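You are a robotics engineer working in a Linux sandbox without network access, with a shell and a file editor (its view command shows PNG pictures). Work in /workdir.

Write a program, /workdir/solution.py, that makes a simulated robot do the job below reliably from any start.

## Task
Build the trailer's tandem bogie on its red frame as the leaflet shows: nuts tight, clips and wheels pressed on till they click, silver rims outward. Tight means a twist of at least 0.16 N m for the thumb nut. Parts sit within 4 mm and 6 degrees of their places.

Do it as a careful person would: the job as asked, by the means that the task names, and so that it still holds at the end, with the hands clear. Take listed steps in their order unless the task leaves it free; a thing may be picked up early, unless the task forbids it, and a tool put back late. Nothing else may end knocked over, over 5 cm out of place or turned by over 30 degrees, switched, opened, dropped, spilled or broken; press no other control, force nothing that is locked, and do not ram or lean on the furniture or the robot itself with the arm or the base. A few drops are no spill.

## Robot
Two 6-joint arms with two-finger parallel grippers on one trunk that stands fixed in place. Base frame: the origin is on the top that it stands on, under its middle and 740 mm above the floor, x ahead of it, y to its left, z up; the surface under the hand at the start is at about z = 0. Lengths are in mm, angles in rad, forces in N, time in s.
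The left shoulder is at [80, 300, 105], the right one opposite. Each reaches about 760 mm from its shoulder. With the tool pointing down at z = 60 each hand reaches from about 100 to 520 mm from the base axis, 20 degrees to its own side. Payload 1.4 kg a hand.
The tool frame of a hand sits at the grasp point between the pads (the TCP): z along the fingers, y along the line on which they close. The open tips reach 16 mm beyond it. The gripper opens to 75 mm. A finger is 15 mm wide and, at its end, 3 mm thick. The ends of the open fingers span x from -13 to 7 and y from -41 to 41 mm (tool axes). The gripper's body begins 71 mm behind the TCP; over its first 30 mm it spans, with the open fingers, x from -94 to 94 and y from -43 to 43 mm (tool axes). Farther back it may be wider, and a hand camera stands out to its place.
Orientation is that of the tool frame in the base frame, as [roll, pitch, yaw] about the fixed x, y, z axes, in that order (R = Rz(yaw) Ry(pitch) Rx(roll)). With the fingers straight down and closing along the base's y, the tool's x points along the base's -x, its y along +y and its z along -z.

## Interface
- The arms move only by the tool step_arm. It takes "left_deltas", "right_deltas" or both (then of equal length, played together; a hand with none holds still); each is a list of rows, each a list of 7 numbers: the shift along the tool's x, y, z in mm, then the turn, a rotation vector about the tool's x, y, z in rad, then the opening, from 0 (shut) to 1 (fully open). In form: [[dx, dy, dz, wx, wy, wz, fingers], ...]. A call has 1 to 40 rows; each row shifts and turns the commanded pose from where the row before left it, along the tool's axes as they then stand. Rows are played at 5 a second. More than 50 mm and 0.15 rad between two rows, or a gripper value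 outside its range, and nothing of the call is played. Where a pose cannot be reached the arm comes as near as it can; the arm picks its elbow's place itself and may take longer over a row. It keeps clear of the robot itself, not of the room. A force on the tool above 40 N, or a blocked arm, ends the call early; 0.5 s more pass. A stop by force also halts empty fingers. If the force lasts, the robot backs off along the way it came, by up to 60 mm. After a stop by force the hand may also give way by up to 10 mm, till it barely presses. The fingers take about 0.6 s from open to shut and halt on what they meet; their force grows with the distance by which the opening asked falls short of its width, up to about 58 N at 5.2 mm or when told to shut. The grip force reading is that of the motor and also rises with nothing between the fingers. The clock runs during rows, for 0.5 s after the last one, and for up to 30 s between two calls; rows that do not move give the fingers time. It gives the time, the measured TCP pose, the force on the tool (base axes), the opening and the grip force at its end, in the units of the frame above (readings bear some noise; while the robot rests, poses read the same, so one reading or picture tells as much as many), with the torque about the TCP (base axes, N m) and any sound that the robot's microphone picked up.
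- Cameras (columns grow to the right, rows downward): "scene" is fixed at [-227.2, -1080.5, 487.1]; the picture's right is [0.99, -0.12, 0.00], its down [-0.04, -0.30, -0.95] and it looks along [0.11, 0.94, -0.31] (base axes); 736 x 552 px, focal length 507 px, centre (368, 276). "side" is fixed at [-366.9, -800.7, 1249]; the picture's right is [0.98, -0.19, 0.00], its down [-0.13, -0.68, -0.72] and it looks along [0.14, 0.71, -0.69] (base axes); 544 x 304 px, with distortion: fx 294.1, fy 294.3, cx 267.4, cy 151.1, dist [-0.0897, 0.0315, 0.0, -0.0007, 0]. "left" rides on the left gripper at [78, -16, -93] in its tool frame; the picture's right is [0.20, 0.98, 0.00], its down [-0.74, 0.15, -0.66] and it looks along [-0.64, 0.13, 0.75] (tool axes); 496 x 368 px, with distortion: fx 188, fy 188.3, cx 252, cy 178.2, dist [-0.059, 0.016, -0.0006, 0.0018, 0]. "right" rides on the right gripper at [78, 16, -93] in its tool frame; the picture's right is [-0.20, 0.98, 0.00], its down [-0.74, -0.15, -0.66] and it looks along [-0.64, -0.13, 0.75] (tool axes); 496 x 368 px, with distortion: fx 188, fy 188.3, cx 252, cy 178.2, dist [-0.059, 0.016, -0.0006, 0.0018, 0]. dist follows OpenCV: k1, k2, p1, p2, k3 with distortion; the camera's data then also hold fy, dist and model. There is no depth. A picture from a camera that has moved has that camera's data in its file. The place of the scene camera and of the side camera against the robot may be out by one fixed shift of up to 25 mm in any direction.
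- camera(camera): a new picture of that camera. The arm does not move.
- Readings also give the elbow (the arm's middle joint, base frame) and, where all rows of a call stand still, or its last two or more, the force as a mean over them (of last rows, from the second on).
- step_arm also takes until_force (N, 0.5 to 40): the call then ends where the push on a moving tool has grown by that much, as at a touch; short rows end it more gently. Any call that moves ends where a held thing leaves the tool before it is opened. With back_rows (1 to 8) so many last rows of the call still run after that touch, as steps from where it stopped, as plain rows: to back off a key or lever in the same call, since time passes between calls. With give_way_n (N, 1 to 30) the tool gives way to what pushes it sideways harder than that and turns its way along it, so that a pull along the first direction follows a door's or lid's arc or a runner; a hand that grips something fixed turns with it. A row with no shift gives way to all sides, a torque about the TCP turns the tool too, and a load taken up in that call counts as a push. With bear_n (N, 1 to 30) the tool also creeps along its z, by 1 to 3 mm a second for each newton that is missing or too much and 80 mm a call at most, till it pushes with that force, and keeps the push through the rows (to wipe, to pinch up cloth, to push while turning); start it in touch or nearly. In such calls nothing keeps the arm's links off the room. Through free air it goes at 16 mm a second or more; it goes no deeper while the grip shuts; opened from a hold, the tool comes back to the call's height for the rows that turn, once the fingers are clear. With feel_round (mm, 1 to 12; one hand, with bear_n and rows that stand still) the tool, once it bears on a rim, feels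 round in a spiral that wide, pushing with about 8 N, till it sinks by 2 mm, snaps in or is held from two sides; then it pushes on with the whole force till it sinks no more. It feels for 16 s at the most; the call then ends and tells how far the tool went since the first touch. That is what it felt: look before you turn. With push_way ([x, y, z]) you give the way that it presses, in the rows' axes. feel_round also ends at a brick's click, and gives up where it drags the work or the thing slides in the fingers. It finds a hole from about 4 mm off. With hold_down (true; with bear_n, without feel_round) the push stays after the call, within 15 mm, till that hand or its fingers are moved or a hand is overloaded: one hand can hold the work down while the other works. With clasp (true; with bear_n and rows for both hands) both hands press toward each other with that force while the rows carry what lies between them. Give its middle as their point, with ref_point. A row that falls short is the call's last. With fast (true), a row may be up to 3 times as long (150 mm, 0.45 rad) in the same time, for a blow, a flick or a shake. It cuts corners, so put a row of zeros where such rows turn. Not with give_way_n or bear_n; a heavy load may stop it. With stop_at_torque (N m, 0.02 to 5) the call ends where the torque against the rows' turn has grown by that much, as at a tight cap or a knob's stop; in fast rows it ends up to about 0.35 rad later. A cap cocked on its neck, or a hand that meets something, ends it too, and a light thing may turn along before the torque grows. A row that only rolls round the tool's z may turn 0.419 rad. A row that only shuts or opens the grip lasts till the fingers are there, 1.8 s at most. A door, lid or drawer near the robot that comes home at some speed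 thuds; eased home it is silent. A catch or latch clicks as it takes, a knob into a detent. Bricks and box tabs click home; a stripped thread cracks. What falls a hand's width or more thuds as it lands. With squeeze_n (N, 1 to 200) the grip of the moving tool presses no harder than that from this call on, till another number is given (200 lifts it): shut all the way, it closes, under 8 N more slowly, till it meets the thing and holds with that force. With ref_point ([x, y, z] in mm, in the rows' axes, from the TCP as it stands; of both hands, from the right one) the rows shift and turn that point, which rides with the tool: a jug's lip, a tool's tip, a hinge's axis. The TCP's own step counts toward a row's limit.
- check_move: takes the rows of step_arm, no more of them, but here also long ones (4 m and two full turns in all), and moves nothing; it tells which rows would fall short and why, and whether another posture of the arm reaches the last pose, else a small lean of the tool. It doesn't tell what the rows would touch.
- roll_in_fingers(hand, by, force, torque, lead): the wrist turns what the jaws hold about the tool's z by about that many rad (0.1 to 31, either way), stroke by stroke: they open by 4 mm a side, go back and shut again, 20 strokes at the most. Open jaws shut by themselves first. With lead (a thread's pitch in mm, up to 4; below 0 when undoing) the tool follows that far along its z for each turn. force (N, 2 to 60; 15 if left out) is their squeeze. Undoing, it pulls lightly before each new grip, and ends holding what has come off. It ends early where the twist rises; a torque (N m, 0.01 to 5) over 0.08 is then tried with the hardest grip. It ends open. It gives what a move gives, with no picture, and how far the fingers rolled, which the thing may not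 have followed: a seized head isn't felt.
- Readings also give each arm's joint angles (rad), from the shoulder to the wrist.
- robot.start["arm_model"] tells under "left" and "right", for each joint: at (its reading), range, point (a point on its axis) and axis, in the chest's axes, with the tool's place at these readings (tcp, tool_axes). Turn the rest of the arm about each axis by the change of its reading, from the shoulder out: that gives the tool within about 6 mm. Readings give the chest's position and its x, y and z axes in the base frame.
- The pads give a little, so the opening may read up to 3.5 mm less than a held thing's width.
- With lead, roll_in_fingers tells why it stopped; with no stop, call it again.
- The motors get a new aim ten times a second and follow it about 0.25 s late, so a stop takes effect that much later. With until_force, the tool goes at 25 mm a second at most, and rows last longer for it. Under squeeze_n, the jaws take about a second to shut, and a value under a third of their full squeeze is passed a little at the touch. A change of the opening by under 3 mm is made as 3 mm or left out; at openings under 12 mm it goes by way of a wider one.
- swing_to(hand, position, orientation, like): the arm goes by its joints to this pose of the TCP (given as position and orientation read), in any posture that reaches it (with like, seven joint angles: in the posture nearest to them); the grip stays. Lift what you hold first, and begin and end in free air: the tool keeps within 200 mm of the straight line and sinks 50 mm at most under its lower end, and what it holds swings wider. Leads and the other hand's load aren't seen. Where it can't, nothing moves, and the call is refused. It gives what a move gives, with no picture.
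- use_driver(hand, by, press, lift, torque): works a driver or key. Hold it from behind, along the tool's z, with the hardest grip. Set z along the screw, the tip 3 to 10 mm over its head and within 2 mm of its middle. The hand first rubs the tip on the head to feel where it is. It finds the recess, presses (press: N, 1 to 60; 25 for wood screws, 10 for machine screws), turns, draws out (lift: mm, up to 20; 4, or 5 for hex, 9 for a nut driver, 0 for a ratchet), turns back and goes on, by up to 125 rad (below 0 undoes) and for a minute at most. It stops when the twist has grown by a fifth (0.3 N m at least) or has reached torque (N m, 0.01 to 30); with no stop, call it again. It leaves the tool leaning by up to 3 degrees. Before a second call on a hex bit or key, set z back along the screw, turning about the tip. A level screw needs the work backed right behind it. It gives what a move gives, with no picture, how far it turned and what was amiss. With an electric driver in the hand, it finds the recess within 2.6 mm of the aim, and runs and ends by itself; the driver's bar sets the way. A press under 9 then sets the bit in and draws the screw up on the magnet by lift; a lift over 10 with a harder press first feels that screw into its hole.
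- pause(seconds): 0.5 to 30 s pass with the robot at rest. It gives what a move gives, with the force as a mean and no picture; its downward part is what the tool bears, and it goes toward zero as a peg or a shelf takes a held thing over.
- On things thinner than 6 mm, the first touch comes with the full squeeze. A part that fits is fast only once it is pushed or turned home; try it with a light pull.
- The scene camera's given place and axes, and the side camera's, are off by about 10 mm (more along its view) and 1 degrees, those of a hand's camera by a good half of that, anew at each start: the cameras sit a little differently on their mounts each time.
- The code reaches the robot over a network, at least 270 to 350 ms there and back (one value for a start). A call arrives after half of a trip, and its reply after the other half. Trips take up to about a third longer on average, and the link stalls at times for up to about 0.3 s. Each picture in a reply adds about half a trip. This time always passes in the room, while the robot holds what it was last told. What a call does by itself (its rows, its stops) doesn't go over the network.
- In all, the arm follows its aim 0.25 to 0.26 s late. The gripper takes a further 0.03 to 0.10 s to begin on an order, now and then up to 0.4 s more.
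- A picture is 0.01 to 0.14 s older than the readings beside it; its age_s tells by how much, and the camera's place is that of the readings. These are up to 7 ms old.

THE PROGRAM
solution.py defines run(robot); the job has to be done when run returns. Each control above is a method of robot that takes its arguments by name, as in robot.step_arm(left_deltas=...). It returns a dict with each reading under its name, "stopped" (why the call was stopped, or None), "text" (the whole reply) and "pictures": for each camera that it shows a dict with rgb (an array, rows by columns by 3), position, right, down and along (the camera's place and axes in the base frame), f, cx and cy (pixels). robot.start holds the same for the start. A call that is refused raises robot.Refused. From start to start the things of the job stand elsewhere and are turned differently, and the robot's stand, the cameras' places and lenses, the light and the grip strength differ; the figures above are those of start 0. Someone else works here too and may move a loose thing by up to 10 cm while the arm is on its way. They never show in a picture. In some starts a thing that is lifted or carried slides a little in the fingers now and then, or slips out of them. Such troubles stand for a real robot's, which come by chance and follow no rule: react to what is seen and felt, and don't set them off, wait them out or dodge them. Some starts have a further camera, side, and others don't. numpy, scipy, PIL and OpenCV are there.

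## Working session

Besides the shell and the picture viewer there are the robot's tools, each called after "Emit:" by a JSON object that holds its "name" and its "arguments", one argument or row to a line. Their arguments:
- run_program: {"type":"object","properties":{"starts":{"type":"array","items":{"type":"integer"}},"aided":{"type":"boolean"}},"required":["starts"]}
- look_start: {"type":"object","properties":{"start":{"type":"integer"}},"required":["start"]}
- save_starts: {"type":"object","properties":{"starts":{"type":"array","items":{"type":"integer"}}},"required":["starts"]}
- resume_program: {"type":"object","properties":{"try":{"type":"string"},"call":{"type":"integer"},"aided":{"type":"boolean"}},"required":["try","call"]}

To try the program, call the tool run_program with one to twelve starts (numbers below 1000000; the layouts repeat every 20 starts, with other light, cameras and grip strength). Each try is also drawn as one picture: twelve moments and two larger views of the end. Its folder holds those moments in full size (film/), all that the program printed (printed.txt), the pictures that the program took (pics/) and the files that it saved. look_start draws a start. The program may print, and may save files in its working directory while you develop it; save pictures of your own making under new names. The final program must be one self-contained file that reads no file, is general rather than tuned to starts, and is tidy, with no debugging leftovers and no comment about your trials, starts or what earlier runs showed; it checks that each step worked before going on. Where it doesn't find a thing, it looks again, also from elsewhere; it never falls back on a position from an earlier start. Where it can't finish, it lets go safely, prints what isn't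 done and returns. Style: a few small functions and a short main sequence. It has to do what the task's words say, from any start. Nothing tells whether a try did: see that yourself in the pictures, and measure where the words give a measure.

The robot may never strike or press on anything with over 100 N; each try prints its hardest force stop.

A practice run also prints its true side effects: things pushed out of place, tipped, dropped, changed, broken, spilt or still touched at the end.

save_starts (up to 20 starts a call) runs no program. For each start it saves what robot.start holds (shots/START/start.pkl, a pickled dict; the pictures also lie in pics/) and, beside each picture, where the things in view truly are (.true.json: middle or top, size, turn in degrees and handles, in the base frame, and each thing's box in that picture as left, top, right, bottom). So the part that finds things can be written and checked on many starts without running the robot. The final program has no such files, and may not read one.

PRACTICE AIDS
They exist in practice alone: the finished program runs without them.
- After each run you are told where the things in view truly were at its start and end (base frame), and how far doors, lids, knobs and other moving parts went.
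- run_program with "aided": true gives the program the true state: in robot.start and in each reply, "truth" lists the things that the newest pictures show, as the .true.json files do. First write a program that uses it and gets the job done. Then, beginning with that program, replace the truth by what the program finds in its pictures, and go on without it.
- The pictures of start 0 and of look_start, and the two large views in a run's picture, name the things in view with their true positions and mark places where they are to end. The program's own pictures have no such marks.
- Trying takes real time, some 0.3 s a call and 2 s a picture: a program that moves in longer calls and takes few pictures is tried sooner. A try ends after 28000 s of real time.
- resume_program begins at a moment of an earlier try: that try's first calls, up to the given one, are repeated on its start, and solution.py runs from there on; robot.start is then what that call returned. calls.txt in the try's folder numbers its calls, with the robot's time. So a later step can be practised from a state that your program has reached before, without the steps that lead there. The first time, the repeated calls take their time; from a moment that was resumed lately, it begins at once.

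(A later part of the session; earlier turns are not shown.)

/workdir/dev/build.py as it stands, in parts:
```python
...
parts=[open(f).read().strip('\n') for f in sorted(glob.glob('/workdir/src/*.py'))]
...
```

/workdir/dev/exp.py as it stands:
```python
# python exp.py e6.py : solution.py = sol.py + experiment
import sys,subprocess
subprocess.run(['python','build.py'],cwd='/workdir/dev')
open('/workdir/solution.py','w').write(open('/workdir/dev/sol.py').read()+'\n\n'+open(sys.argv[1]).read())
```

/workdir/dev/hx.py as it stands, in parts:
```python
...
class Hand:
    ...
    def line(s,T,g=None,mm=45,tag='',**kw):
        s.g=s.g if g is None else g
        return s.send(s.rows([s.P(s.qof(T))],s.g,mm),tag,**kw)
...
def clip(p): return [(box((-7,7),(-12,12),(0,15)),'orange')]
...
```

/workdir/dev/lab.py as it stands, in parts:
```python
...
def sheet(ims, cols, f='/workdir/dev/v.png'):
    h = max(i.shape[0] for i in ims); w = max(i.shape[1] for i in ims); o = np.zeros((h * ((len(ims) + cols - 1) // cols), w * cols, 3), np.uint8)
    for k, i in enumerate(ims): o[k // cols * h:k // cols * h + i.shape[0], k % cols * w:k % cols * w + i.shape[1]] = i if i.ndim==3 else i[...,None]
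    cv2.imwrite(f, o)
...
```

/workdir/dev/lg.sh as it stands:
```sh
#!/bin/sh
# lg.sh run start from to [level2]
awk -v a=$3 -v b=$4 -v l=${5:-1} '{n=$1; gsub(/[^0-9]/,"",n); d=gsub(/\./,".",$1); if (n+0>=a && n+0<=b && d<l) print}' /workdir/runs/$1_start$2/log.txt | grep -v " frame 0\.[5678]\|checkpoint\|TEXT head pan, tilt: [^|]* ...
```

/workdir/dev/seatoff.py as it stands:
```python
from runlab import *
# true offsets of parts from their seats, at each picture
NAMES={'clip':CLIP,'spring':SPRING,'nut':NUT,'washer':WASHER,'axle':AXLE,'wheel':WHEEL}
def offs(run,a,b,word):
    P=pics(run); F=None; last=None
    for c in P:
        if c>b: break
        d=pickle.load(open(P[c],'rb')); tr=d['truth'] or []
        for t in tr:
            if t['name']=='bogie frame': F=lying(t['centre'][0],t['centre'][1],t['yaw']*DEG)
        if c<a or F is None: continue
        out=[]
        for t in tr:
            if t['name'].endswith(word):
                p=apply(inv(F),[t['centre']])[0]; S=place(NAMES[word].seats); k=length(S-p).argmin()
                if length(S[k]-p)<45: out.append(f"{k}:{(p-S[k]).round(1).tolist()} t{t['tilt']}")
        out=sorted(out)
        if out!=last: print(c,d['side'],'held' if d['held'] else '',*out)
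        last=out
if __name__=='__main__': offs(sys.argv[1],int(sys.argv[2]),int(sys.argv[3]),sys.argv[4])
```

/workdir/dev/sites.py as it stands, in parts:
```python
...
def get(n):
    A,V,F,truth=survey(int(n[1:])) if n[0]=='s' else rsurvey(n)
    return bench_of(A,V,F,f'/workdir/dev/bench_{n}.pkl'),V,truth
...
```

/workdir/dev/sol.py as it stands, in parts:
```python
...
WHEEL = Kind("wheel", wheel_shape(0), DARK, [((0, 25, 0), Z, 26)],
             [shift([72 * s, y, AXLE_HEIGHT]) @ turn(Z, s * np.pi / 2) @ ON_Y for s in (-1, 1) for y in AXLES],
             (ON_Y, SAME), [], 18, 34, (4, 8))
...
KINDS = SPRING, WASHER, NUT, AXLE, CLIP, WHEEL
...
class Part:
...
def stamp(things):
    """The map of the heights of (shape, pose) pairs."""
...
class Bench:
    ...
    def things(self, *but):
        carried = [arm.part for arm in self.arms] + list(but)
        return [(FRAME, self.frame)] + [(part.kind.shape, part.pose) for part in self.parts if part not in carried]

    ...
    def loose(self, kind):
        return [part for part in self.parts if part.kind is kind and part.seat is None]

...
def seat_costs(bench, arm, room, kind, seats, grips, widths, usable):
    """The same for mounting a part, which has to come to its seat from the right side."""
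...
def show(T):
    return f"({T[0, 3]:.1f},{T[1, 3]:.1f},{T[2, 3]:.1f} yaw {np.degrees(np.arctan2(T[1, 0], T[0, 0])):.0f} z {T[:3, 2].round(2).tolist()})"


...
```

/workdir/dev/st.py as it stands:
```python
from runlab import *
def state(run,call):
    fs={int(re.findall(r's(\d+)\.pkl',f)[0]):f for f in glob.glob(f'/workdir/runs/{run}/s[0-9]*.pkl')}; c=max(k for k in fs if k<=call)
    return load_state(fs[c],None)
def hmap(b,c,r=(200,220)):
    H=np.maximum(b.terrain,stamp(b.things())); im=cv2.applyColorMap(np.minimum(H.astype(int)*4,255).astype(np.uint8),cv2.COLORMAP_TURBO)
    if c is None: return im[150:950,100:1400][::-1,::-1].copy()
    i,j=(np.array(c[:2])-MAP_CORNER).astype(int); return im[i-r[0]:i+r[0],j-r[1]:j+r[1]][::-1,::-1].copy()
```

Emit:
{"name": "run_program", "arguments": {
  "starts": [11]
}}

```text
start 11: the program ran to its end; ended at 82 s after 61 calls; force stops 2, the hardest at 42 N; side effects: none; picture: runs/035_start11/film.png
truly, at the start (base frame, mm): bogie frame middle [462.0, 13.0, 35.0], turned -176.0 degrees; leaf spring middle [507.0, 404.0, 11.0], turned -149.0 degrees; clamp washer middle [488.0, 319.0, 14.0], turned 158.0 degrees; leaf spring middle [410.0, 313.0, 7.0], turned 28.0 degrees; axle middle [251.0, -30.0, 16.0], turned 59.0 degrees; axle middle [571.0, -269.0, 16.0], turned -81.0 degrees; thumb nut middle [349.0, 389.0, 6.0], turned -108.0 degrees; thumb nut middle [356.0, 212.0, 6.0], turned 12.0 degrees; trailer wheel middle [235.0, 216.0, 50.0], turned -90.0 degrees; trailer wheel middle [209.0, -157.0, 50.0], turned -102.0 degrees; trailer wheel middle [236.0, 158.0, 50.0], turned -90.0 degrees; trailer wheel middle [198.0, -213.0, 50.0], turned -102.0 degrees; axle clip middle [301.0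, 496.0, 7.0], turned -175.0 degrees; axle clip middle [367.0, 143.0, 7.0], turned 167.0 degrees; axle clip middle [627.0, 355.0, 7.0], turned -51.0 degrees; peg board middle [480.0, 245.0, 8.0], turned -90.0 degrees
truly, at the end (base frame, mm): bogie frame middle [462.0, 13.0, 35.0], turned -176.0 degrees; leaf spring middle [507.0, 404.0, 11.0], turned -149.0 degrees; clamp washer middle [488.0, 319.0, 14.0], turned 158.0 degrees; leaf spring middle [410.0, 313.0, 7.0], turned 28.0 degrees; clamp washer middle [319.0, 105.0, 4.0], turned -24.0 degrees; axle middle [251.0, -30.0, 16.0], turned 59.0 degrees; axle middle [571.0, -269.0, 16.0], turned -81.0 degrees; thumb nut middle [349.0, 389.0, 6.0], turned -108.0 degrees; thumb nut middle [356.0, 212.0, 6.0], turned 12.0 degrees; trailer wheel middle [235.0, 216.0, 50.0], turned -90.0 degrees; trailer wheel middle [209.0, -157.0, 50.0], turned -102.0 degrees; trailer wheel middle [236.0, 158.0, 50.0], turned -90.0 degrees; trailer wheel middle [198.0, -213.0, 50.0], turned -102.0 degrees; axle clip middle [301.0, 496.0, 7.0], turned -175.0 degrees; axle clip middle [367.0, 143.0, 7.0], turned 167.0 degrees; axle clip middle [627.0, 355.0, 7.0], turned -51.0 degrees
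.2]
[61] far offset [-0.1  0.2  0.1 -0.1 -0.1 -0. ] play [0.2 0.7 0.4 0.3 0.2 0.3] [-0.  -0.  -1.1]
```

```bash
cd /workdir/dev; cut -c1-900 ../runs/035_start11/log.txt | grep -v "^\[[0-9]*\]\."
```

```text
[3] start offset [ 0.   0.2 -0.3  0.1  0.1 -0.2] play [0.2 1.2 0.1 0.6 0.3 0.3] [ 0.7 -0.3  0.3]
[4] TEXT every row is in reach
[4] {'stopped': None, 'text': 'every row is in reach', 'every row is in reach': '', 'pictures': {}}
[5] TEXT right hand would fall short: row 1 (row 1: the arm would meet the robot's body; short by 639.0 mm and 0.0 rad; no clear posture reaches the last pose from here)
[5] {'stopped': None, 'text': "right hand would fall short: row 1 (row 1: the arm would meet the robot's body; short by 639.0 mm and 0.0 rad; no clear posture reaches the last pose from here)", 'right hand would fall short': "row 1 (row 1: the arm would meet the robot's body; short by 639.0 mm and 0.0 rad; no clear posture reaches the last pose from here)", 'pictures': {}}
[6] swing 1.7 [ 0.2  0.1 -0.3] 't: 6.2\nleft_position: [396.8, 295.2, 127.5]\nleft_orientation' None
[8] after swing offset [-0.1  0.  -0.2 -0.  -0.1 -0. ] play [0.2 0.9 0.6 0.3 0.4 0.6] [ 0.6 -0.3  0.3]
[26] touch [ 330.4 -270.1   14.8] lead [-0.1  2.1  2.1 -3.   0.1 -0. ] [ -4.2  -1.2 -18.1] [-0.3  1.2 -0.1] [1.5, 0.1, 13.8]
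[27] pressed [ 330.4 -269.8   15.7] lead [ 0.1  0.3 -0.1  0.1  0.1 -0. ] [ 0.   0.2 -0.9] [-0.1  0.2  0.1] [0.9, 0.1, 1.1]
[28] TEXT stopped in row 9 (right hand): the force on the tool passed its limit at 42 N (the readings are from after the stop); the commanded pose is now the measured one
[28] stopped in row 9 (right hand): the force on the tool passed its limit at 42 N (the readings are from after the stop); the commanded pose is now the measured one [ 322.8 -270.5   15.3] lead [0. 0. 0. 0. 0. 0.] [0. 0. 0.] [0. 0. 0.] [-0.8, -0.2, 4.3]
[29] up [ 331.2 -269.7  113.8] lead [ 0.1 -0.1 -2.2  2.5  0.  -0. ] [-1.2  0.5 10.5] [-0.   0.2  0.2] [-0.8, -0.7, -1.4]
[31] after stop offset [ 0.   0.2 -1.5  2.1 -0.3  0. ] play [0.2 0.7 0.5 0.5 0.2 0.5] [-2.6  0.5  6. ]
[32] swing 1.0 [ 0.2 -0.1  0.2] 't: 40.7\nleft_position: [396.8, 295.3, 127.5]\nleft_orientatio' None
[32] sw [ 329.  -270.1  113.8] lead [ 0.1 -0.   0.1 -0.   0.1  0.2] [-0.2  0.1 -0.2] [-0.1  0.  -0.1] [-0.2, 0.3, 0.1]
[34] after swing offset [ 0.1 -0.  -0.2  0.1  0.1 -0.1] play [0.2 0.9 0.3 0.5 0.3 0.3] [0.6 0.1 1.2]
[50] touch [ 329.1 -270.3   14.6] lead [ 0.1  2.9  1.6 -3.4  0.1  0.1] [ -0.5   0.1 -20.2] [-0.2  1.  -0.1] [-1.7, -0.2, 14.1]
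[51] pressed [ 329.  -270.3   15.5] lead [-0.   0.2 -0.  -0.1 -0.   0. ] [ 0.2 -0.1 -0.9] [-0.   0.1 -0.1] [0.1, 0.2, 2.8]
[52] TEXT stopped in row 9 (right hand): the force on the tool passed its limit at 41 N (the readings are from after the stop); the commanded pose is now the measured one
[52] stopped in row 9 (right hand): the force on the tool passed its limit at 41 N (the readings are from after the stop); the commanded pose is now the measured one [ 322.4 -270.9   15.2] lead [0. 0. 0. 0. 0. 0.] [0. 0. 0.] [0. 0. 0.] [-0.7, 0.4, 5.0]
[53] up [ 331.2 -269.3  112.6] lead [-0.2 -0.5 -2.1  2.4  0.  -0.2] [-1.1 -1.1 11.7] [-0.  -0.2  0. ] [-2.1, -0.5, -2.3]
[55] after stop offset [-0.1 -0.1 -1.1  1.8 -0.3 -0. ] play [0.2 0.8 0.4 0.5 0.3 0.2] [-2.8  0.3  5.7]
[56] swing 1.0 [-0.2  0.1  0.2] 't: 72.5\nleft_position: [396.7, 295.3, 127.4]\nleft_orientatio' None
[56] sw [ 329.3 -270.7  114.3] lead [-0.1  0.1 -0.1  0.1 -0.1 -0.1] [ 0.2 -0.1 -0.2] [ 0.1  0.1 -0. ] [0.4, -0.1, 0.0]
[58] after swing offset [ 0.  -0.2  0.   0.1  0.   0.1] play [0.1 0.6 0.6 0.3 0.1 0.4] [-0.4  0.1  0.7]
[59] far [200.5 -99.  101.3] lead [ 0.1 -1.1  1.1 -0.7 -0.3  0.5] [-2.3 -0.1 -0.1] [ 0.7 -0.3 -0.3] [2.4, 1.5, 1.8]
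[59] [ 47.6   0.6 109.4  70.1  -0.1  47.2]
[61] far offset [-0.1  0.2  0.1 -0.1 -0.1 -0. ] play [0.2 0.7 0.4 0.3 0.2 0.3] [-0.  -0.  -1.1]
```

```bash
cd /workdir/dev
cat > t.py <<'E'
from st import *
ims=[]
for r in ('034_start2','034_start14','034_start15','034_start11','034_start9','034_start5'):
    b=state(r,48); H=np.maximum(b.terrain,stamp(b.things())); im=cv2.applyColorMap((np.sqrt(H/255)*255).astype(np.uint8),cv2.COLORMAP_TURBO)
    for x in (0,100,200,300,400,500,600): cv2.line(im,(0,x+200),(1440,x+200),(255,255,255),1)
    for y in (-600,-300,0,300,600): cv2.line(im,(y+720,0),(y+720,1000),(255,255,255),1)
    ims.append(cv2.resize(im[::-1,::-1],None,fx=.42,fy=.42,interpolation=cv2.INTER_AREA))
sheet(ims,2)
E
python t.py; W=170 ./lg.sh 034 2 47 125 1;  W=170 ./lg.sh 034 14 47 192 1 | grep -v "found\|load\|hover"
```

```text
[47] pair (226.5,-318.9,47.3 yaw 157 z [0.4, 0.92, 0.0]) 0.55
[47] pair (184.6,117.3,45.0 yaw -154 z [-0.43, 0.9, -0.0]) 0.52
[47] shine -1.46 0 (215.1,-345.2,47.3 yaw 157 z [0.4, 0.92, 0.0])
[47] shine -2.36 0 (238.0,-292.6,47.3 yaw 157 z [0.4, 0.92, 0.0])
[47] shine 2.2 0 (197.1,91.4,45.0 yaw -154 z [-0.43, 0.9, -0.0])
[47] shine 1.64 0 (172.2,143.1,45.0 yaw -154 z [-0.43, 0.9, -0.0])
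[47] found wheel (215.1,-345.2,47.3 yaw 157 z [-0.4, -0.92, -0.0]) 0.65 1.46
[47] found wheel (238.0,-292.6,47.3 yaw 157 z [-0.4, -0.92, -0.0]) 0.65 2.36
[47] found wheel (197.1,91.4,45.0 yaw -154 z [-0.43, 0.9, -0.0]) 0.62 2.2
[47] found wheel (172.2,143.1,45.0 yaw -154 z [-0.43, 0.9, -0.0]) 0.62 1.64
[47] found axle (364.8,-303.6,23.7 yaw -10 z [-0.17, -0.99, -0.0]) 0.68 0
[47] found axle (359.2,-105.6,17.1 yaw 168 z [0.2, 0.98, 0.0]) 0.67 0
[47] found leaf spring (226.8,311.3,8.4 yaw 161 z [0.01, -0.0, 1.0]) 0.67 0
[47] found leaf spring (549.4,227.5,10.1 yaw 125 z [0.0, 0.0, 1.0]) 0.59 0
[47] found clip (422.1,21.8,5.8 yaw -98 z [-0.0, 0.0, 1.0]) 0.75 0
[47] found clip (488.6,399.8,5.0 yaw -65 z [0.0, 0.0, 1.0]) 0.63 0
[47] found clip (375.0,92.6,4.6 yaw 153 z [0.0, -0.0, 1.0]) 0.58 0
[47] found clip (465.1,267.7,7.2 yaw 12 z [0.0, -0.0, 1.0]) 0.58 0
[47] found thumb nut (422.5,-131.5,6.7 yaw -34 z [0.0, 0.0, 1.0]) 0.79 0
[47] found thumb nut (287.0,71.9,4.8 yaw -0 z [0.0, -0.0, 1.0]) 0.74 0
[47] found washer (359.7,185.3,4.4 yaw 126 z [0.0, 0.0, 1.0]) 0.66 0
[47] found washer (317.5,320.9,1.7 yaw -89 z [-0.0, 0.0, 1.0]) 0.65 0
[47] site 3.0 3.0 [0. 0. 0.]
[47] choose leaf spring [[3.7, 3.2], [16.6, 16.0]] stops 0
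[48] route 26 41.0
[52] inspect leaf spring left (226.8,311.2,7.8 yaw 161 z [0.0, 0.0, 1.0]) 0.8 [0.1 -0.1 -0.6]
[52] choose leaf spring [[3.6, 3.1], [16.3, 15.7]] stops 0
[54] hover leaf spring 0.63 [-0.1 -0.3 1.2] [-0.1 0.1 -0. ] (226.5,310.2,18.0 yaw -109 z [0.06, 0.16, -0.98])
[61] gripped 0.2 13.2 [0.6 0. 1. ]
[64] load 0.76 [0.7 -0.1 -0.1] [0.1 0.4 0.2] 13.2
[72] led in leaf spring 0 0 33.3 [0. 0.5 31.6] [1.0, -4.4, 8.6] (160.8,-109.2,64.2 yaw 106 z [0.05, -0.16, -0.99])
[87] led in leaf spring 0 2.2 33.4 [-0.5 0.9 31.6] [1.1, -4.4, 8.2] (160.8,-109.2,64.2 yaw 106 z [0.05, -0.16, -0.99])
[107] led in leaf spring 0 -2.2 5.6 [0.1 0.9 3.8] [1.1, 1.4, 5.7] (160.8,-109.2,64.2 yaw 106 z [0.05, -0.16, -0.99])
[111] SEATED leaf spring 0 0.41 [0.1 0.6 0.2] [0.3 -0.4 -0.2]
[111] choose leaf spring [[15.7]] stops 0
[115] inspect leaf spring left (548.6,226.1,10.7 yaw 125 z [-0.0, -0.0, 1.0]) 0.81 [-0.7 -1.4 0.6]
[115] choose leaf spring [[15.1]] stops 0
[115] route 39 77.0
[116] TEXT left hand out of reach, approached as far as the arm can: row 29 (row 29: the arm can't take that pose from this posture; short by 11.0 mm and 0.017 rad)
[116] TROUBLE the arm fell short
[117] choose leaf spring [[14.8]] stops 238
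[119] TEXT left hand out of reach, approached as far as the arm can: row 6 (row 6: the arm would meet the robot's body; short by 24.0 mm and 0.052 rad)
[119] TROUBLE the arm fell short
[120] TEXT left hand out of reach, approached as far as the arm can: row 1 (row 1: joint 4, 6 at its end (1 is at the shoulder); short by 29.0 mm and 0.122 rad)
[120] choose leaf spring [[14.8]] stops 238
[121] TEXT left hand out of reach, approached as far as the arm can: row 1 (row 1: joint 4, 6 at its end (1 is at the shoulder); short by 34.0 mm and 0.122 rad)
[121] TROUBLE the arm fell short
[122] TEXT left hand out of reach, approached as far as the arm can: row 1 (row 1: joint 4, 6 at its end (1 is at the shoulder); short by 32.0 mm and 0.122 rad)
[122] choose leaf spring [[14.8]] stops 238
[123] TEXT left hand out of reach, approached as far as the arm can: row 1 (row 1: joint 4, 6 at its end (1 is at the shoulder); short by 33.0 mm and 0.122 rad)
[123] TROUBLE the arm fell short
[124] TEXT left hand out of reach, approached as far as the arm can: row 1 (row 1: joint 4, 6 at its end (1 is at the shoulder); short by 32.0 mm and 0.122 rad)
[124] choose leaf spring [[14.8]] stops 238
[125] TEXT left hand out of reach, approached as far as the arm can: row 1 (row 1: joint 4, 6 at its end (1 is at the shoulder); short by 36.0 mm and 0.105 rad)
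[125] TROUBLE the arm fell short
[47] pair (352.6,-173.8,47.5 yaw -162 z [-0.31, 0.95, 0.0]) 0.65
[47] pair (234.1,289.4,46.5 yaw -22 z [-0.38, -0.92, -0.0]) 0.58
[47] shine -0.81 0 (361.3,-201.2,47.5 yaw -162 z [-0.31, 0.95, 0.0])
[47] shine -3.3 0 (343.8,-146.5,47.5 yaw -162 z [-0.31, 0.95, 0.0])
[47] shine -0.74 0 (245.0,315.9,46.5 yaw -22 z [-0.38, -0.92, -0.0])
[47] shine -2.51 0 (223.1,262.9,46.5 yaw -22 z [-0.38, -0.92, -0.0])
[47] site 0.0 0.0 [0. 0. 0.]
[47] choose leaf spring [[1.6, 1.9], [2.0, 2.0]] stops 0
[48] route 45 39.0
[52] inspect leaf spring left (312.0,466.2,11.4 yaw 178 z [0.0, -0.0, 1.0]) 0.83 [-0.7 -0.3 -0.3]
[52] choose leaf spring [[1.3, 1.6], [1.7, 1.7]] stops 0
[61] gripped -0.3 13.1 [0.5 0. -0.3]
[81] led in leaf spring 0 0 6.5 [-0.4 0.3 3.2] [0.4, -3.3, 9.3] (161.2,-19.8,60.9 yaw 89 z [0.02, -0.0, -1.0])
[85] SEATED leaf spring 0 0.49 [0.6 -0.6 -0.3] [-0.1 -0.4 0.3]
[85] choose leaf spring [[1.7]] stops 0
[89] inspect leaf spring left (496.0,367.6,17.2 yaw -96 z [0.09, 0.03, 1.0]) 0.72 [-0.3 0.4 -0.4]
[89] choose leaf spring [[1.7]] stops 0
[101] gripped -1.7 13.1 [0.7 0. 1.3]
[121] led in leaf spring 1 0 3.2 [-0.6 0.6 0.6] [0.9, -0.6, 2.9] (230.6,-19.7,65.0 yaw 89 z [-0.01, -0.18, -0.98])
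[125] SEATED leaf spring 1 0.58 [-0. -0.5 -0. ] [-0.3 -0.3 -0. ]
[125] choose washer [[1.5, 1.6], [14.5, 14.6]] stops 0
[129] inspect washer left (552.2,498.1,7.1 yaw -42 z [-0.09, 0.11, 0.99]) 0.66 [-0.6 0.2 -0.5]
[129] choose washer [[2.5, 2.5], [14.5, 14.6]] stops 0
[141] gripped 3.4 15.6 [1.7 0. 2.5]
[161] led in washer 1 0 0.8 [-0.4 0.8 0.8] [-0.8, 1.8, 0.8] (231.8,-17.9,72.6 yaw 44 z [-0.24, -0.24, -0.94])
[165] SEATED washer 1 0.61 [-0. 1. 0.6] [-2. 1.2 0. ]
[165] choose washer [[14.5]] stops 0
[165] route 28 59.0
[167] route 40 39.0
[172] inspect washer right (419.3,166.5,10.0 yaw -82 z [-0.99, -0.14, -0.0]) 0.6 [-0.2 -0.7 -1.7]
[172] choose washer [[20.5]] stops 190
[172] route 25 60.0
[175] route 12 37.0
[179] inspect washer left (418.8,165.8,8.3 yaw -84 z [-0.99, -0.11, -0.0]) 0.49 [-0.5 -0.6 -1.7]
[179] choose washer [[20.9]] stops 190
[182] TROUBLE the washer has moved
[184] choose washer [[24.7]] stops 190
[185] route 29 59.0
[187] route 46 33.0
[192] inspect washer right (418.9,166.3,10.3 yaw -82 z [-0.99, -0.14, -0.0]) 0.59 [0.1 0.5 2. ]
[192] choose washer [[22.1]] stops 190
[192] route 44 60.0
```

View /workdir/dev/v.png

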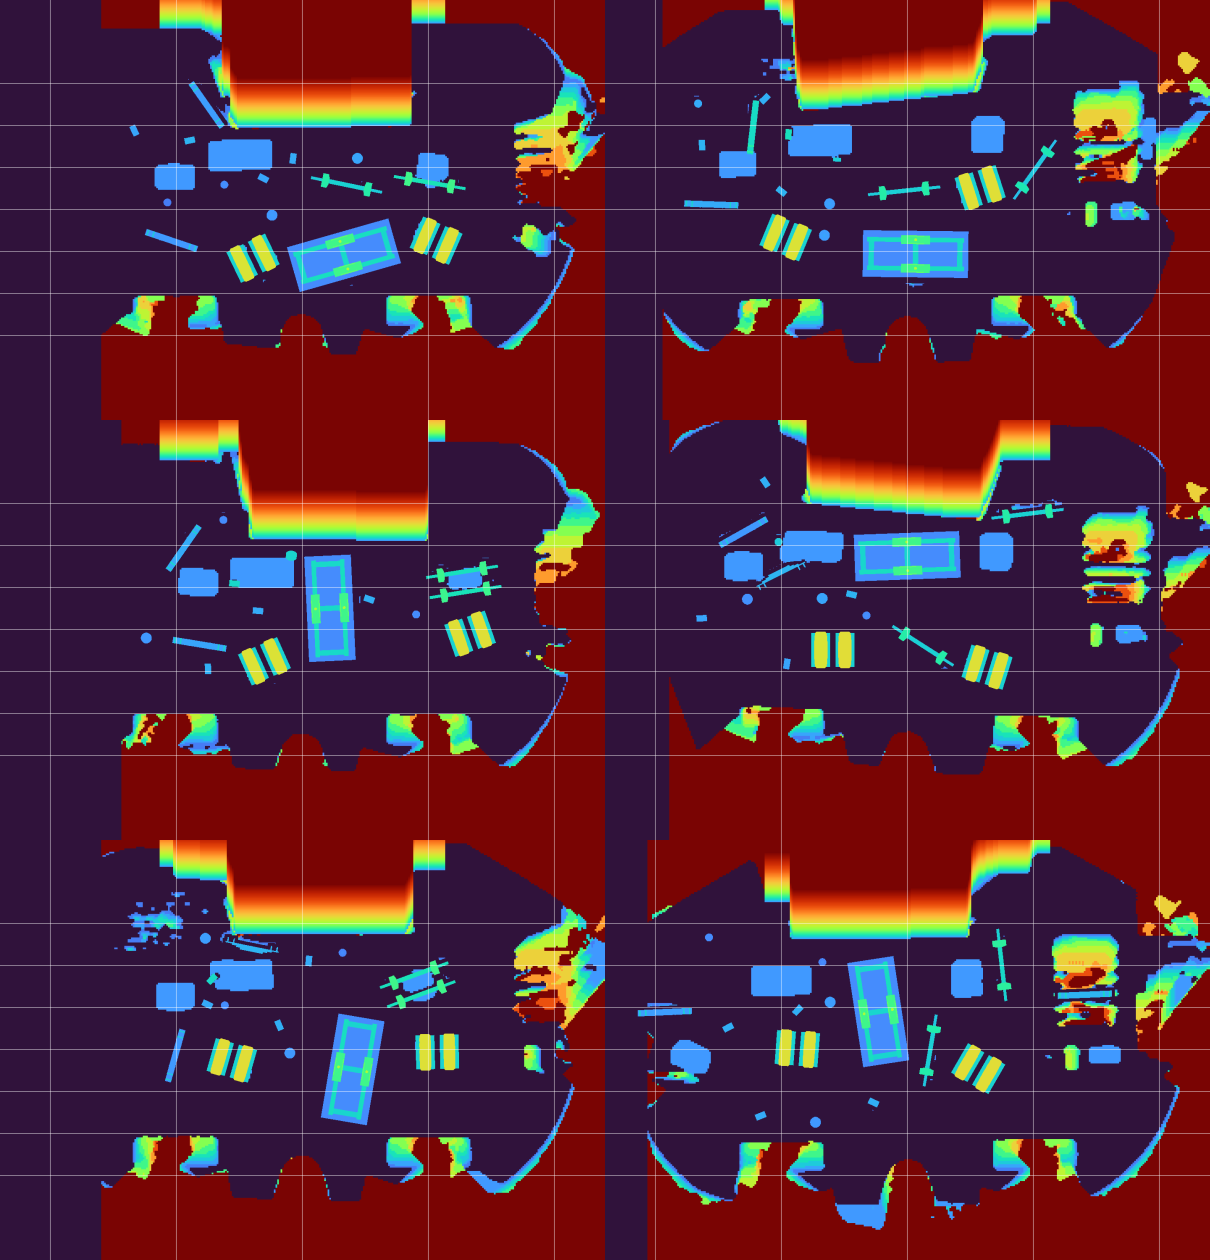

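```bash
cd /workdir/dev; W=170 ./lg.sh 034 15 48 260 1 | grep -v "found\|^\[[0-9]*\] load"; echo ...; W=170 ./lg.sh 034 15 620 800 1 | grep -v "found\|^\[[0-9]*\] load" | head -50
```

```text
[48] route 37 39.0
[52] inspect leaf spring left (265.8,245.3,11.4 yaw -9 z [0.0, -0.0, 1.0]) 0.74 [0.3 0.8 0.2]
[52] choose leaf spring [[5.2, 2.5], [5.2, 2.5]] stops 0
[56] inspect leaf spring left (492.5,282.7,13.8 yaw 55 z [0.0, 0.0, 1.0]) 0.74 [-2.1 0.4 1.6]
[56] choose leaf spring [[5.2, 2.5], [5.2, 2.5]] stops 0
[58] hover leaf spring 0.56 [0.5 0.1 -0.9] [-0.1 0.1 -0.1] (489.9,284.5,22.4 yaw 145 z [0.28, -0.2, -0.94])
[63] gripped -0.3 13.3 [0.1 0. -0.3]
[65] TEXT stopped in row 4 (left hand): the held thing left the tool
[65] TROUBLE stopped in row 4 (left hand): the held thing left the tool
[66] choose leaf spring [[5.2, 10.5]] stops 0
[68] hover leaf spring 0.59 [-1.1 0.3 0.2] [-0.2 0.3 -0.5] (266.7,250.4,19.3 yaw 81 z [-0.08, -0.49, -0.87])
[73] gripped -0.3 13.3 [-0.4 0. -0. ]
[97] led in leaf spring 0 0 6.8 [-0.6 0.2 1.1] [-3.3, 2.5, 2.5] (347.4,-99.4,65.2 yaw -177 z [0.51, 0.02, -0.86])
[101] SEATED leaf spring 0 0.4 [-0.2 -0.1 1.2] [0.1 -0.1 -0.4]
[109] searched leaf spring [('(522.1,270.1,8.4 yaw 126 z [0.87, 0.5, 0.0])', np.float64(0.65))]
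[109] choose leaf spring [[33.8]] stops 467
[113] inspect leaf spring left (521.2,270.2,8.4 yaw -80 z [0.87, 0.5, 0.0]) 0.7 [-0.9 0.1 -0. ]
[113] choose leaf spring [[33.8]] stops 467
[116] hover leaf spring 0.79 [-0. 0.3 -0.2] [-0.1 -0.4 0.1] (502.2,319.7,20.4 yaw -150 z [0.15, 0.09, -0.98])
[121] gripped -0.0 16.0 [-0.3 0. 0.1]
[121] drop inf 33.8 (130.0,-90.0,7.3 yaw 120 z [0.5, -0.87, 0.0]) 0.0
[132] choose leaf spring [[18.1]] stops 410
[132] route 24 59.0
[135] route 33 37.0
[139] inspect leaf spring right (130.5,-87.9,6.6 yaw 17 z [0.5, -0.86, -0.0]) 0.76 [1.2 -0.2 -0.7]
[139] choose leaf spring [[19.4]] stops 410
[141] hover leaf spring 0.73 [0.4 -0. 0.5] [0. 0.5 0.4] (183.9,-75.4,17.8 yaw -60 z [-0.32, 0.56, -0.77])
[150] TROUBLE the fingers met something
[152] choose leaf spring [[24.2]] stops 424
[156] inspect leaf spring right (130.2,-84.2,6.5 yaw 32 z [0.55, -0.84, -0.0]) 0.74 [-0.7 3.6 -0.7]
[156] choose leaf spring [[27.3]] stops 402
[159] hover leaf spring 0.74 [-0.3 0.6 0.4] [0.1 0.3 -0.4] (94.4,-125.0,18.4 yaw -57 z [-0.28, 0.42, -0.87])
[165] TEXT right hand out of reach, approached as far as the arm can: row 1 (row 1: the arm would meet the robot's body; short by 7.0 mm and 0.035 rad)
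[165] TROUBLE the arm fell short
[167] choose leaf spring [[27.6]] stops 404
[172] inspect leaf spring right (126.4,-82.1,7.4 yaw 40 z [0.54, -0.84, 0.0]) 0.72 [-3.5 1.6 0.5]
[172] choose leaf spring [[20.4]] stops 412
[180] hover leaf spring 0.8 [0.1 0.8 -0.4] [-0.1 0.2 0.6] (179.2,-67.3,17.3 yaw 123 z [-0.27, 0.42, -0.87])
[182] TEXT stopped in row 1 (right hand): the force on the tool passed its limit at 40 N (the readings are from after the stop)
[182] TROUBLE stopped in row 1 (right hand): the force on the tool passed its limit at 40 N (the readings are from after the stop)
[184] choose leaf spring [[27.1]] stops 410
[188] inspect leaf spring right (127.3,-81.3,6.6 yaw -14 z [0.55, -0.84, -0.0]) 0.75 [0.8 0. -0.4]
[188] choose leaf spring [[27.4]] stops 410
[192] hover leaf spring 0.7 [0. 0. 0.9] [0.1 0.3 0. ] (180.0,-66.2,17.8 yaw -57 z [-0.35, 0.54, -0.77])
[197] gripped -0.5 16.2 [0.3 0. -0.5]
[197] drop inf 15.8 (130.0,-90.0,11.0 yaw 160 z [0.0, 0.0, 1.0]) -1.0
[199] TEXT stopped in row 5 (right hand): the held thing left the tool
[199] TROUBLE stopped in row 5 (right hand): the held thing left the tool
[208] searched leaf spring [('(131.9,-66.3,12.5 yaw 117 z [0.0, 0.0, 1.0])', np.float64(0.73))]
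[208] choose leaf spring [[1.7]] stops 0
[212] inspect leaf spring right (131.4,-64.8,10.7 yaw -63 z [0.0, 0.0, 1.0]) 0.83 [-0.5 1.5 -1.8]
[212] choose leaf spring [[1.7]] stops 0
[214] hover leaf spring 0.66 [1.4 -1.3 0.7] [-0.3 -0. -0.4] (130.4,-65.3,19.7 yaw -153 z [0.16, 0.08, -0.98])
[219] gripped 0.2 13.3 [-0.5 0. 0.3]
[220] route 0 111.0
[234] led in leaf spring 1 0 6.5 [-1.7 -0.3 2.7] [0.4, 0.4, 7.9] (349.5,-32.2,62.5 yaw -177 z [0.18, -0.01, -0.98])
[238] SEATED leaf spring 1 0.48 [-0.3 -0.3 0.1] [0.1 -0.3 -0.4]
[238] choose washer [[0.9, 1.3], [5.7, 4.6]] stops 0
[243] inspect washer right (336.5,-271.9,3.5 yaw -158 z [0.0, 0.0, 1.0]) 0.82 [-0.1 -0.6 -0.5]
[243] choose washer [[1.1, 1.5], [5.7, 4.6]] stops 0
[246] hover washer 0.89 [-0.2 -0. -0. ] [0. -0.4 0. ] (337.4,-271.5,17.0 yaw -158 z [-0.0, -0.0, -1.0])
[256] gripped 0.9 16.3 [-1.3 0. 0.9]
...
[623] SEATED thumb nut 0 0.73 [-0.4 0. 0. ] [-0.6 1.2 -0. ]
[623] choose axle [[0.9, 0.2], [0.9, 0.2]] stops 0
[629] inspect axle right (389.8,-388.7,23.7 yaw 9 z [0.16, -0.99, -0.0]) 0.65 [-0.1 0. 0.7]
[629] choose axle [[0.9, 0.2], [0.9, 0.2]] stops 0
[634] inspect axle right (436.9,-380.9,24.0 yaw 9 z [0.15, -0.99, 0.0]) 0.71 [-1. -0.2 1.4]
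[634] choose axle [[0.9, 0.2], [0.9, 0.2]] stops 0
[638] hover axle 0.61 [-0.3 -0. 0.9] [-0.2 0.1 0.2] (436.7,-379.8,36.0 yaw 99 z [0.03, -0.17, -0.98])
[643] gripped 0.4 9.2 [0.5 0. 0.3]
[659] led in axle 1 0 9.4 [-1.5 -0.5 9.4] [0.8, 2.8, 9.5] (298.7,-69.1,70.8 yaw -87 z [-0.01, 0.17, -0.99])
[673] led in axle 1 2.2 0.6 [-0.2 -0.4 0.6] [0.6, -0.6, -0.3] (298.7,-69.1,70.8 yaw -87 z [-0.01, 0.17, -0.99])
[677] SEATED axle 1 0.46 [0.3 0.2 1.1] [-0.6 0.1 -0.1]
[677] choose axle [[0.9]] stops 0
[680] hover axle 0.57 [-0.3 0.4 1.4] [-0.3 0.1 -0. ] (389.3,-385.6,35.4 yaw 99 z [0.05, -0.34, -0.94])
[689] gripped 0.7 9.2 [-0. 0. 1.]
[706] led in axle 0 0 10.3 [-1.7 -1.2 10.3] [2.4, 0.9, 8.3] (403.3,-67.4,70.7 yaw -87 z [-0.02, 0.35, -0.94])
[712] caught
[716] SEATED axle 0 0.32 [-0.4 0.2 0.6] [0.4 1. 0.3]
[719] SEATED axle 0 0.32 [0.4 -0.5 -0.3] [-0.1 -0.3 -0.7]
[721] SEATED axle 0 0.42 [-0.4 0.2 0.1] [-0.6 -0.5 0.4]
[721] choose clip [[60.0, 60.0, 60.0, 60.0], [60.0, 60.0, 60.0, 60.0], [17.2, 10.5, 7.9, 5.2], [26.1, 15.3, 12.7, 5.2]] stops 0
[721] route 19 16.0
[723] route 41 39.0
[724] TEXT left hand out of reach, approached as far as the arm can: row 13 (row 13: the arm can't take that pose from this posture; short by 4.0 mm and 0.017 rad)
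[724] TROUBLE the arm fell short
[725] TEXT left hand out of reach, approached as far as the arm can: row 3 (row 3: joint 4 at its end (1 is at the shoulder); short by 13.0 mm and 0.07 rad)
[725] choose clip [[60.0, 60.0, 60.0, 60.0], [60.0, 60.0, 60.0, 60.0], [16.9, 10.2, 7.6, 4.9], [25.8, 15.0, 12.4, 4.9]] stops 0
[726] TEXT left hand out of reach, approached as far as the arm can: row 1 (row 1: joint 4 at its end (1 is at the shoulder); short by 16.0 mm and 0.122 rad)
[726] TROUBLE the arm fell short
[727] TEXT left hand out of reach, approached as far as the arm can: row 1 (row 1: joint 4 at its end (1 is at the shoulder); short by 27.0 mm and 0.122 rad)
[727] choose clip [[60.0, 60.0, 60.0, 60.0], [60.0, 60.0, 60.0, 60.0], [16.9, 10.2, 7.6, 4.9], [25.8, 15.0, 12.4, 4.9]] stops 0
[728] TEXT left hand out of reach, approached as far as the arm can: row 1 (row 1: joint 4 at its end (1 is at the shoulder); short by 27.0 mm and 0.122 rad)
[728] TROUBLE the arm fell short
[729] TEXT left hand out of reach, approached as far as the arm can: row 1 (row 1: joint 4 at its end (1 is at the shoulder); short by 27.0 mm and 0.122 rad)
[729] choose clip [[60.0, 60.0, 60.0, 60.0], [60.0, 60.0, 60.0, 60.0], [16.9, 10.2, 7.6, 4.9], [25.8, 15.0, 12.4, 4.9]] stops 0
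[730] TEXT left hand out of reach, approached as far as the arm can: row 1 (row 1: joint 4 at its end (1 is at the shoulder); short by 27.0 mm and 0.122 rad)
[730] TROUBLE the arm fell short
[731] TEXT left hand out of reach, approached as far as the arm can: row 1 (row 1: joint 4 at its end (1 is at the shoulder); short by 28.0 mm and 0.14 rad)
[731] choose clip [[60.0, 60.0, 60.0, 60.0], [60.0, 60.0, 60.0, 60.0], [16.9, 10.2, 7.6, 4.9], [25.8, 15.0, 12.4, 4.9]] stops 0
[732] TEXT left hand out of reach, approached as far as the arm can: row 1 (row 1: joint 4 at its end (1 is at the shoulder); short by 26.0 mm and 0.122 rad)
[732] TROUBLE the arm fell short
[733] TEXT left hand out of reach, approached as far as the arm can: row 1 (row 1: joint 4 at its end (1 is at the shoulder); short by 27.0 mm and 0.122 rad)
[733] choose clip [[60.0, 60.0, 60.0, 60.0], [60.0, 60.0, 60.0, 60.0], [16.9, 10.2, 7.6, 4.9], [25.8, 15.0, 12.4, 4.9]] stops 0
[734] TEXT left hand out of reach, approached as far as the arm can: row 1 (row 1: joint 4 at its end (1 is at the shoulder); short by 25.0 mm and 0.122 rad)
[734] TROUBLE the arm fell short
[735] TEXT left hand out of reach, approached as far as the arm can: row 1 (row 1: joint 4 at its end (1 is at the shoulder); short by 27.0 mm and 0.122 rad)
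[735] choose clip [[60.0, 60.0, 60.0, 60.0], [60.0, 60.0, 60.0, 60.0], [16.9, 10.2, 7.6, 4.9], [25.8, 15.0, 12.4, 4.9]] stops 0
[736] TEXT left hand out of reach, approached as far as the arm can: row 1 (row 1: joint 4 at its end (1 is at the shoulder); short by 24.0 mm and 0.122 rad)
[736] TROUBLE the arm fell short
[737] TEXT left hand out of reach, approached as far as the arm can: row 1 (row 1: joint 4 at its end (1 is at the shoulder); short by 29.0 mm and 0.122 rad)
[737] choose clip [[60.0, 60.0, 60.0, 60.0], [60.0, 60.0, 60.0, 60.0], [16.9, 10.2, 7.6, 4.9], [25.8, 15.0, 12.4, 4.9]] stops 0
```

```bash
cd /workdir/dev; W=150 ./lg.sh 034 8 920 2100 1 | grep -v "found\|^\[[0-9]*\] load\|route\|hover\|gripped" | head -90
```

```text
[920] TEXT heard: snap
[920] pressed [1. -0.3 1.4] snap
[922] SEATED clip 0 0.78 [0.3 0.1 0.1] [-0.4 0. -0. ]
[922] choose wheel [[60.0, 60.0, 4.9, 60.0], [13.8, 6.3, 4.9, 5.1], [11.1, 5.0, 60.0, 6.3], [9.4, 3.8, 43.2, 5.1]] stops 0
[927] inspect wheel left (317.1,224.6,46.9 yaw 179 z [0.03, 1.0, -0.0]) 0.5 [1.3 -1.5 -0.2]
[927] shine 0.7 0.8 (317.1,224.6,46.9 yaw 179 z [0.03, 1.0, -0.0])
[927] choose wheel [[60.0, 60.0, 4.9, 60.0], [13.8, 6.3, 4.9, 5.1], [11.1, 5.0, 60.0, 6.3], [9.4, 3.8, 43.2, 5.1]] stops 0
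[965] led in wheel 2 0 -0.0 [0.8 -0. -0.3] [-3.4, -0.1, 0.8] (379.9,43.0,87.2 yaw -93 z [-0.02, -0.51, -0.86])
[967] cheapest left 27.6 (394.4,14.8,69.6 yaw 87 z [-0.02, -0.26, -0.97])
[980] pinched 25 55.2 
[981] pinched 25 55.2 
[982] TEXT heard: snap
[982] pinched 35 54.9 snap
[985] SEATED wheel 2 0.45 [0.9 -0.2 -0.6] [-0.4 -0.2 0.1]
[985] choose wheel [[13.5, 6.3, 5.1], [10.8, 5.0, 6.4], [9.1, 3.8, 5.2]] stops 0
[991] inspect wheel right (213.7,-252.4,50.9 yaw 33 z [0.55, -0.83, -0.0]) 0.64 [-0.8 -1.6 2.9]
[991] shine 0.09 1.62 (213.7,-252.4,50.9 yaw 33 z [0.55, -0.83, -0.0])
[991] choose wheel [[13.2, 6.0, 4.8], [10.7, 5.0, 6.2], [8.8, 3.5, 4.9]] stops 0
[996] inspect wheel right (314.0,171.0,46.9 yaw -179 z [-0.01, 1.0, 0.0]) 0.59 [-2.4 2.2 -0.1]
[996] shine 0.4 4.23 (314.0,171.0,46.9 yaw -179 z [-0.01, 1.0, 0.0])
[996] choose wheel [[13.1, 6.0, 4.8], [10.7, 5.0, 6.2], [8.8, 3.5, 4.9]] stops 0
[1036] led in wheel 3 0 22.6 [-22.6 0.6 -3.2] [1.0, 1.7, 1.5] (372.0,-91.1,91.6 yaw -94 z [0.01, 0.16, -0.99])
[1055] led in wheel 3 2.2 9.1 [-9.1 -0. -0.4] [-0.5, 0.5, 3.3] (372.0,-91.1,91.6 yaw -94 z [0.01, 0.16, -0.99])
[1078] led in wheel 3 -2.2 -1.4 [1.4 -0.3 -2.1] [-0.2, 2.5, -0.9] (372.0,-91.1,91.6 yaw -94 z [0.01, 0.16, -0.99])
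[1080] cheapest right 26.8 (389.6,-66.2,68.2 yaw -94 z [0.01, 0.17, -0.98])
[1092] pinched 25 55.5 
[1093] pinched 25 55.2 
[1094] TEXT heard: snap
[1094] pinched 35 55.2 snap
[1097] SEATED wheel 3 0.48 [-0.4 -0. 0.2] [0.1 1.8 1.3]
[1097] choose wheel [[10.7, 5.0], [8.8, 3.5]] stops 0
[1131] led in wheel 1 0 0.7 [-0.4 0. -0.6] [7.6, -1.1, 1.2] (515.1,-103.9,89.8 yaw -94 z [0.06, 0.76, -0.64])
[1133] cheapest right 28.1 (501.3,-76.0,73.0 yaw -93 z [0.03, 0.57, -0.82])
[1147] pinched 25 55.2 
[1148] pinched 25 55.2 
[1149] TEXT heard: snap
[1149] pinched 35 55.2 snap
[1152] SEATED wheel 1 0.64 [-0.1 0.7 -0.8] [-0.4 -0.8 -0.8]
[1152] choose wheel [[60.0]] stops 190
[1152] slanted 3.2 Grip(width=np.float64(31.0), mounts=False, slant=np.float64(0.2617993877991494))
[1157] inspect wheel right (246.9,-300.4,49.6 yaw 33 z [0.55, -0.84, 0.0]) 0.72 [0.2 -2.1 1.7]
[1157] shine 0.4 1.03 (246.9,-300.4,49.6 yaw 33 z [0.55, -0.84, 0.0])
[1157] choose wheel [[60.0]] stops 190
[1157] slanted 3.2 Grip(width=np.float64(31.0), mounts=False, slant=np.float64(0.2617993877991494))
[1164] drop inf 60.0 (240.0,-130.0,43.0 yaw -40 z [-0.64, -0.77, 0.0]) 0
[1180] choose wheel [[60.0]] stops 190
[1180] slanted 3.2 Grip(width=np.float64(31.0), mounts=False, slant=np.float64(-0.2617993877991494))
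[1185] inspect wheel right (239.8,-132.7,43.1 yaw -40 z [-0.65, -0.76, 0.0]) 0.74 [2.3 -2. 0.1]
[1185] shine 0.33 1.0 (239.8,-132.7,43.1 yaw -40 z [-0.65, -0.76, 0.0])
[1185] choose wheel [[60.0]] stops 190
[1185] slanted 3.2 Grip(width=np.float64(31.0), mounts=False, slant=np.float64(-0.2617993877991494))
[1197] drop inf 60.0 (240.0,-130.0,43.0 yaw -20 z [-0.34, -0.94, 0.0]) 0
[1211] choose wheel [[60.0]] stops 190
[1211] slanted 3.2 Grip(width=np.float64(31.0), mounts=False, slant=np.float64(-0.2617993877991494))
[1215] inspect wheel right (239.5,-128.0,43.9 yaw -19 z [-0.33, -0.94, 0.0]) 0.75 [0.9 3. 0.9]
[1215] shine 0.36 0.93 (239.5,-128.0,43.9 yaw -19 z [-0.33, -0.94, 0.0])
[1215] choose wheel [[60.0]] stops 190
[1215] slanted 3.2 Grip(width=np.float64(31.0), mounts=False, slant=np.float64(-0.2617993877991494))
[1224] drop inf 60.0 (240.0,-130.0,43.0 yaw -20 z [-0.34, -0.94, 0.0]) 0
[1239] choose wheel [[60.0]] stops 190
[1239] slanted 3.2 Grip(width=np.float64(31.0), mounts=False, slant=np.float64(-0.2617993877991494))
[1243] inspect wheel right (246.1,-128.8,43.8 yaw -18 z [-0.31, -0.95, -0.0]) 0.77 [6.4 1.7 0.8]
[1243] shine 0.26 0.91 (246.1,-128.8,43.8 yaw -18 z [-0.31, -0.95, -0.0])
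[1243] choose wheel [[60.0]] stops 190
[1243] slanted 3.2 Grip(width=np.float64(31.0), mounts=False, slant=np.float64(-0.2617993877991494))
[1253] drop inf 60.0 (240.0,-130.0,43.0 yaw -20 z [-0.34, -0.94, 0.0]) 0
[1267] choose wheel [[60.0]] stops 190
[1267] slanted 3.2 Grip(width=np.float64(31.0), mounts=False, slant=np.float64(-0.2617993877991494))
[1271] inspect wheel right (237.9,-125.8,43.9 yaw -19 z [-0.32, -0.95, -0.0]) 0.75 [-1.6 4.8 0.9]
[1271] shine 0.32 0.81 (237.9,-125.8,43.9 yaw -19 z [-0.32, -0.95, -0.0])
[1271] choose wheel [[60.0]] stops 190
[1271] slanted 3.2 Grip(width=np.float64(31.0), mounts=False, slant=np.float64(-0.2617993877991494))
[1282] drop inf 60.0 (240.0,-130.0,43.0 yaw -20 z [-0.34, -0.94, 0.0]) 0
[1296] choose wheel [[60.0]] stops 190
[1296] slanted 3.2 Grip(width=np.float64(31.0), mounts=False, slant=np.float64(-0.2617993877991494))
[1301] inspect wheel right (240.5,-129.7,43.9 yaw -20 z [-0.34, -0.94, -0.0]) 0.76 [3.6 0.9 0.9]
[1301] shine 0.31 0.81 (240.5,-129.7,43.9 yaw -20 z [-0.34, -0.94, -0.0])
[1301] choose wheel [[60.0]] stops 190
[1301] slanted 3.2 Grip(width=np.float64(31.0), mounts=False, slant=np.float64(-0.2617993877991494))
[1312] drop inf 60.0 (240.0,-130.0,43.0 yaw -20 z [-0.34, -0.94, 0.0]) 0
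[1327] choose wheel [[60.0]] stops 190
[1327] slanted 3.2 Grip(width=np.float64(31.0), mounts=False, slant=np.float64(-0.2617993877991494))
[1331] inspect wheel right (240.4,-128.4,43.5 yaw -19 z [-0.33, -0.94, -0.0]) 0.76 [2.1 2.8 0.5]
[1331] shine 0.37 0.79 (240.4,-128.4,43.5 yaw -19 z [-0.33, -0.94, -0.0])
[1331] choose wheel [[60.0]] stops 190
[1331] slanted 3.2 Grip(width=np.float64(31.0), mounts=False, slant=np.float64(-0.2617993877991494))
[1344] drop inf 60.0 (240.0,-130.0,43.0 yaw 0 z [0.0, -1.0, 0.0]) 0
[1358] choose wheel [[60.0]] stops 190
[1358] slanted 3.2 Grip(width=np.float64(31.0), mounts=False, slant=np.float64(-0.2617993877991494))
[1364] inspect wheel right (245.0,-128.5,43.4 yaw -179 z [-0.02, 1.0, 0.0]) 0.73 [5.5 2.2 0.4]
```

```bash
cd /workdir/dev; W=150 ./lg.sh 034 8 47 90 1 | grep "site\|dragged\|sought"; W=150 ./lg.sh 034 11 47 90 1 | grep "site\|dragged\|sought"; cat sites.py; cat > t.py <<'E'
from sites import *
from st import state
sol.log=lambda *a,**k:None
def wheelcosts(b,F):
    b=copy(b); b.frame=F; wheels=b.loose(WHEEL)
    b.parts=[]
    for kind in KINDS[:-1]:
        for k,S in enumerate(kind.seats):
            p=Part(kind,F@S); p.seat=k; b.parts.append(p)
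    base=b.parts; out=[]
    for full in (0,1):
        row=[]
        for s in range(4):
            b.parts=base+[Part(WHEEL,F@WHEEL.seats[k]) for k in range(4) if k!=s and full]
            room=b.room()
            row.append([seat_costs(b,arm,room,WHEEL,[s],WHEEL.grips,WHEEL.widths,WHEEL.usable)[0].min().round() for arm in b.arms])
        out.append(np.array(row).clip(0,99).astype(int).tolist())
    return out
for name in ['033_start%d'%k for k in (1,3,4,6,7,13,16)]+['s18']+['034_start%d'%k for k in (0,2,5,8,9,11,12,14,15,17)]:
    b=state(name,100) if name[:3]=='034' else get(name)
    print(name,show(b.frame)[:26],*wheelcosts(b,b.frame),flush=True)
E
python t.py
```

```text
[47] site 1.4 1.4 [0. 0. 0.]
[47] site 7.0 4.1 [-40. -16. 0.]
[81] dragged 0.7 11.9 [-1.8, -1.9, -0.5] [4.3 2.2 0.4] [0.4 -1.1 -0.1]
[89] sought [np.float64(0.55), np.float64(0.65), np.float64(0.63), np.float64(0.64)] [3.1 -0.6 1.1] [-0.1 -0.7 -0.3]
from runlab import *
sol.LEVEL=0
def bench_of(A,V,F,f):
    b=Bench.__new__(Bench); b.arms=A
    for a in A: a.__class__=Arm; a.part=a.held=None; a.q=mirrored(a,PARK)
    if os.path.exists(f):
        b.__dict__.update(pickle.load(open(f,'rb'))); K={k.name:k for k in KINDS}; b.parts=[Part(K[n],T,q) for n,T,q in b.parts]; return b
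    sol.calibrate=lambda *a:F; b.take_in(V); d={k:v for k,v in b.__dict__.items() if k!='arms'}; d['parts']=[(p.kind.name,p.pose,p.quality) for p in b.parts]; pickle.dump(d,open(f,'wb'))
    return b
ALL=['s%d'%s for s in STARTS]+['033_start%d'%s for s in (0,1,3,4,6,7,13,16)]
def get(n):
    A,V,F,truth=survey(int(n[1:])) if n[0]=='s' else rsurvey(n)
    return bench_of(A,V,F,f'/workdir/dev/bench_{n}.pkl'),V,truth
if __name__=='__main__':
  for n in ALL[int(sys.argv[1])::2]:
    t0=time.time(); b,V,truth=get(n); M=align(b.frame,truth); out=[round(time.time()-t0)]
    for p in b.parts:
        C=apply(M,[x['centre'] for x in truth if x['name']==TN[p.kind.name]]); d=length(C-place(p.pose)).min()
        if d>12 or p.quality<.5: out.append(f'{p.kind.name} {place(p.pose).round()} q{p.quality:.2f} d{d:.0f}')
    print(n,len(b.parts),out,end=' '); sol.LEVEL=1; s=choose_site(b)
    if s is not None: choose_hold(b,s)
    sol.LEVEL=0Traceback (most recent call last):
  File "/workdir/dev/t.py", line 21, in <module>
    print(name,show(b.frame)[:26],*wheelcosts(b,b.frame),flush=True)
                    ^^^^^^^
AttributeError: 'tuple' object has no attribute 'frame'
```

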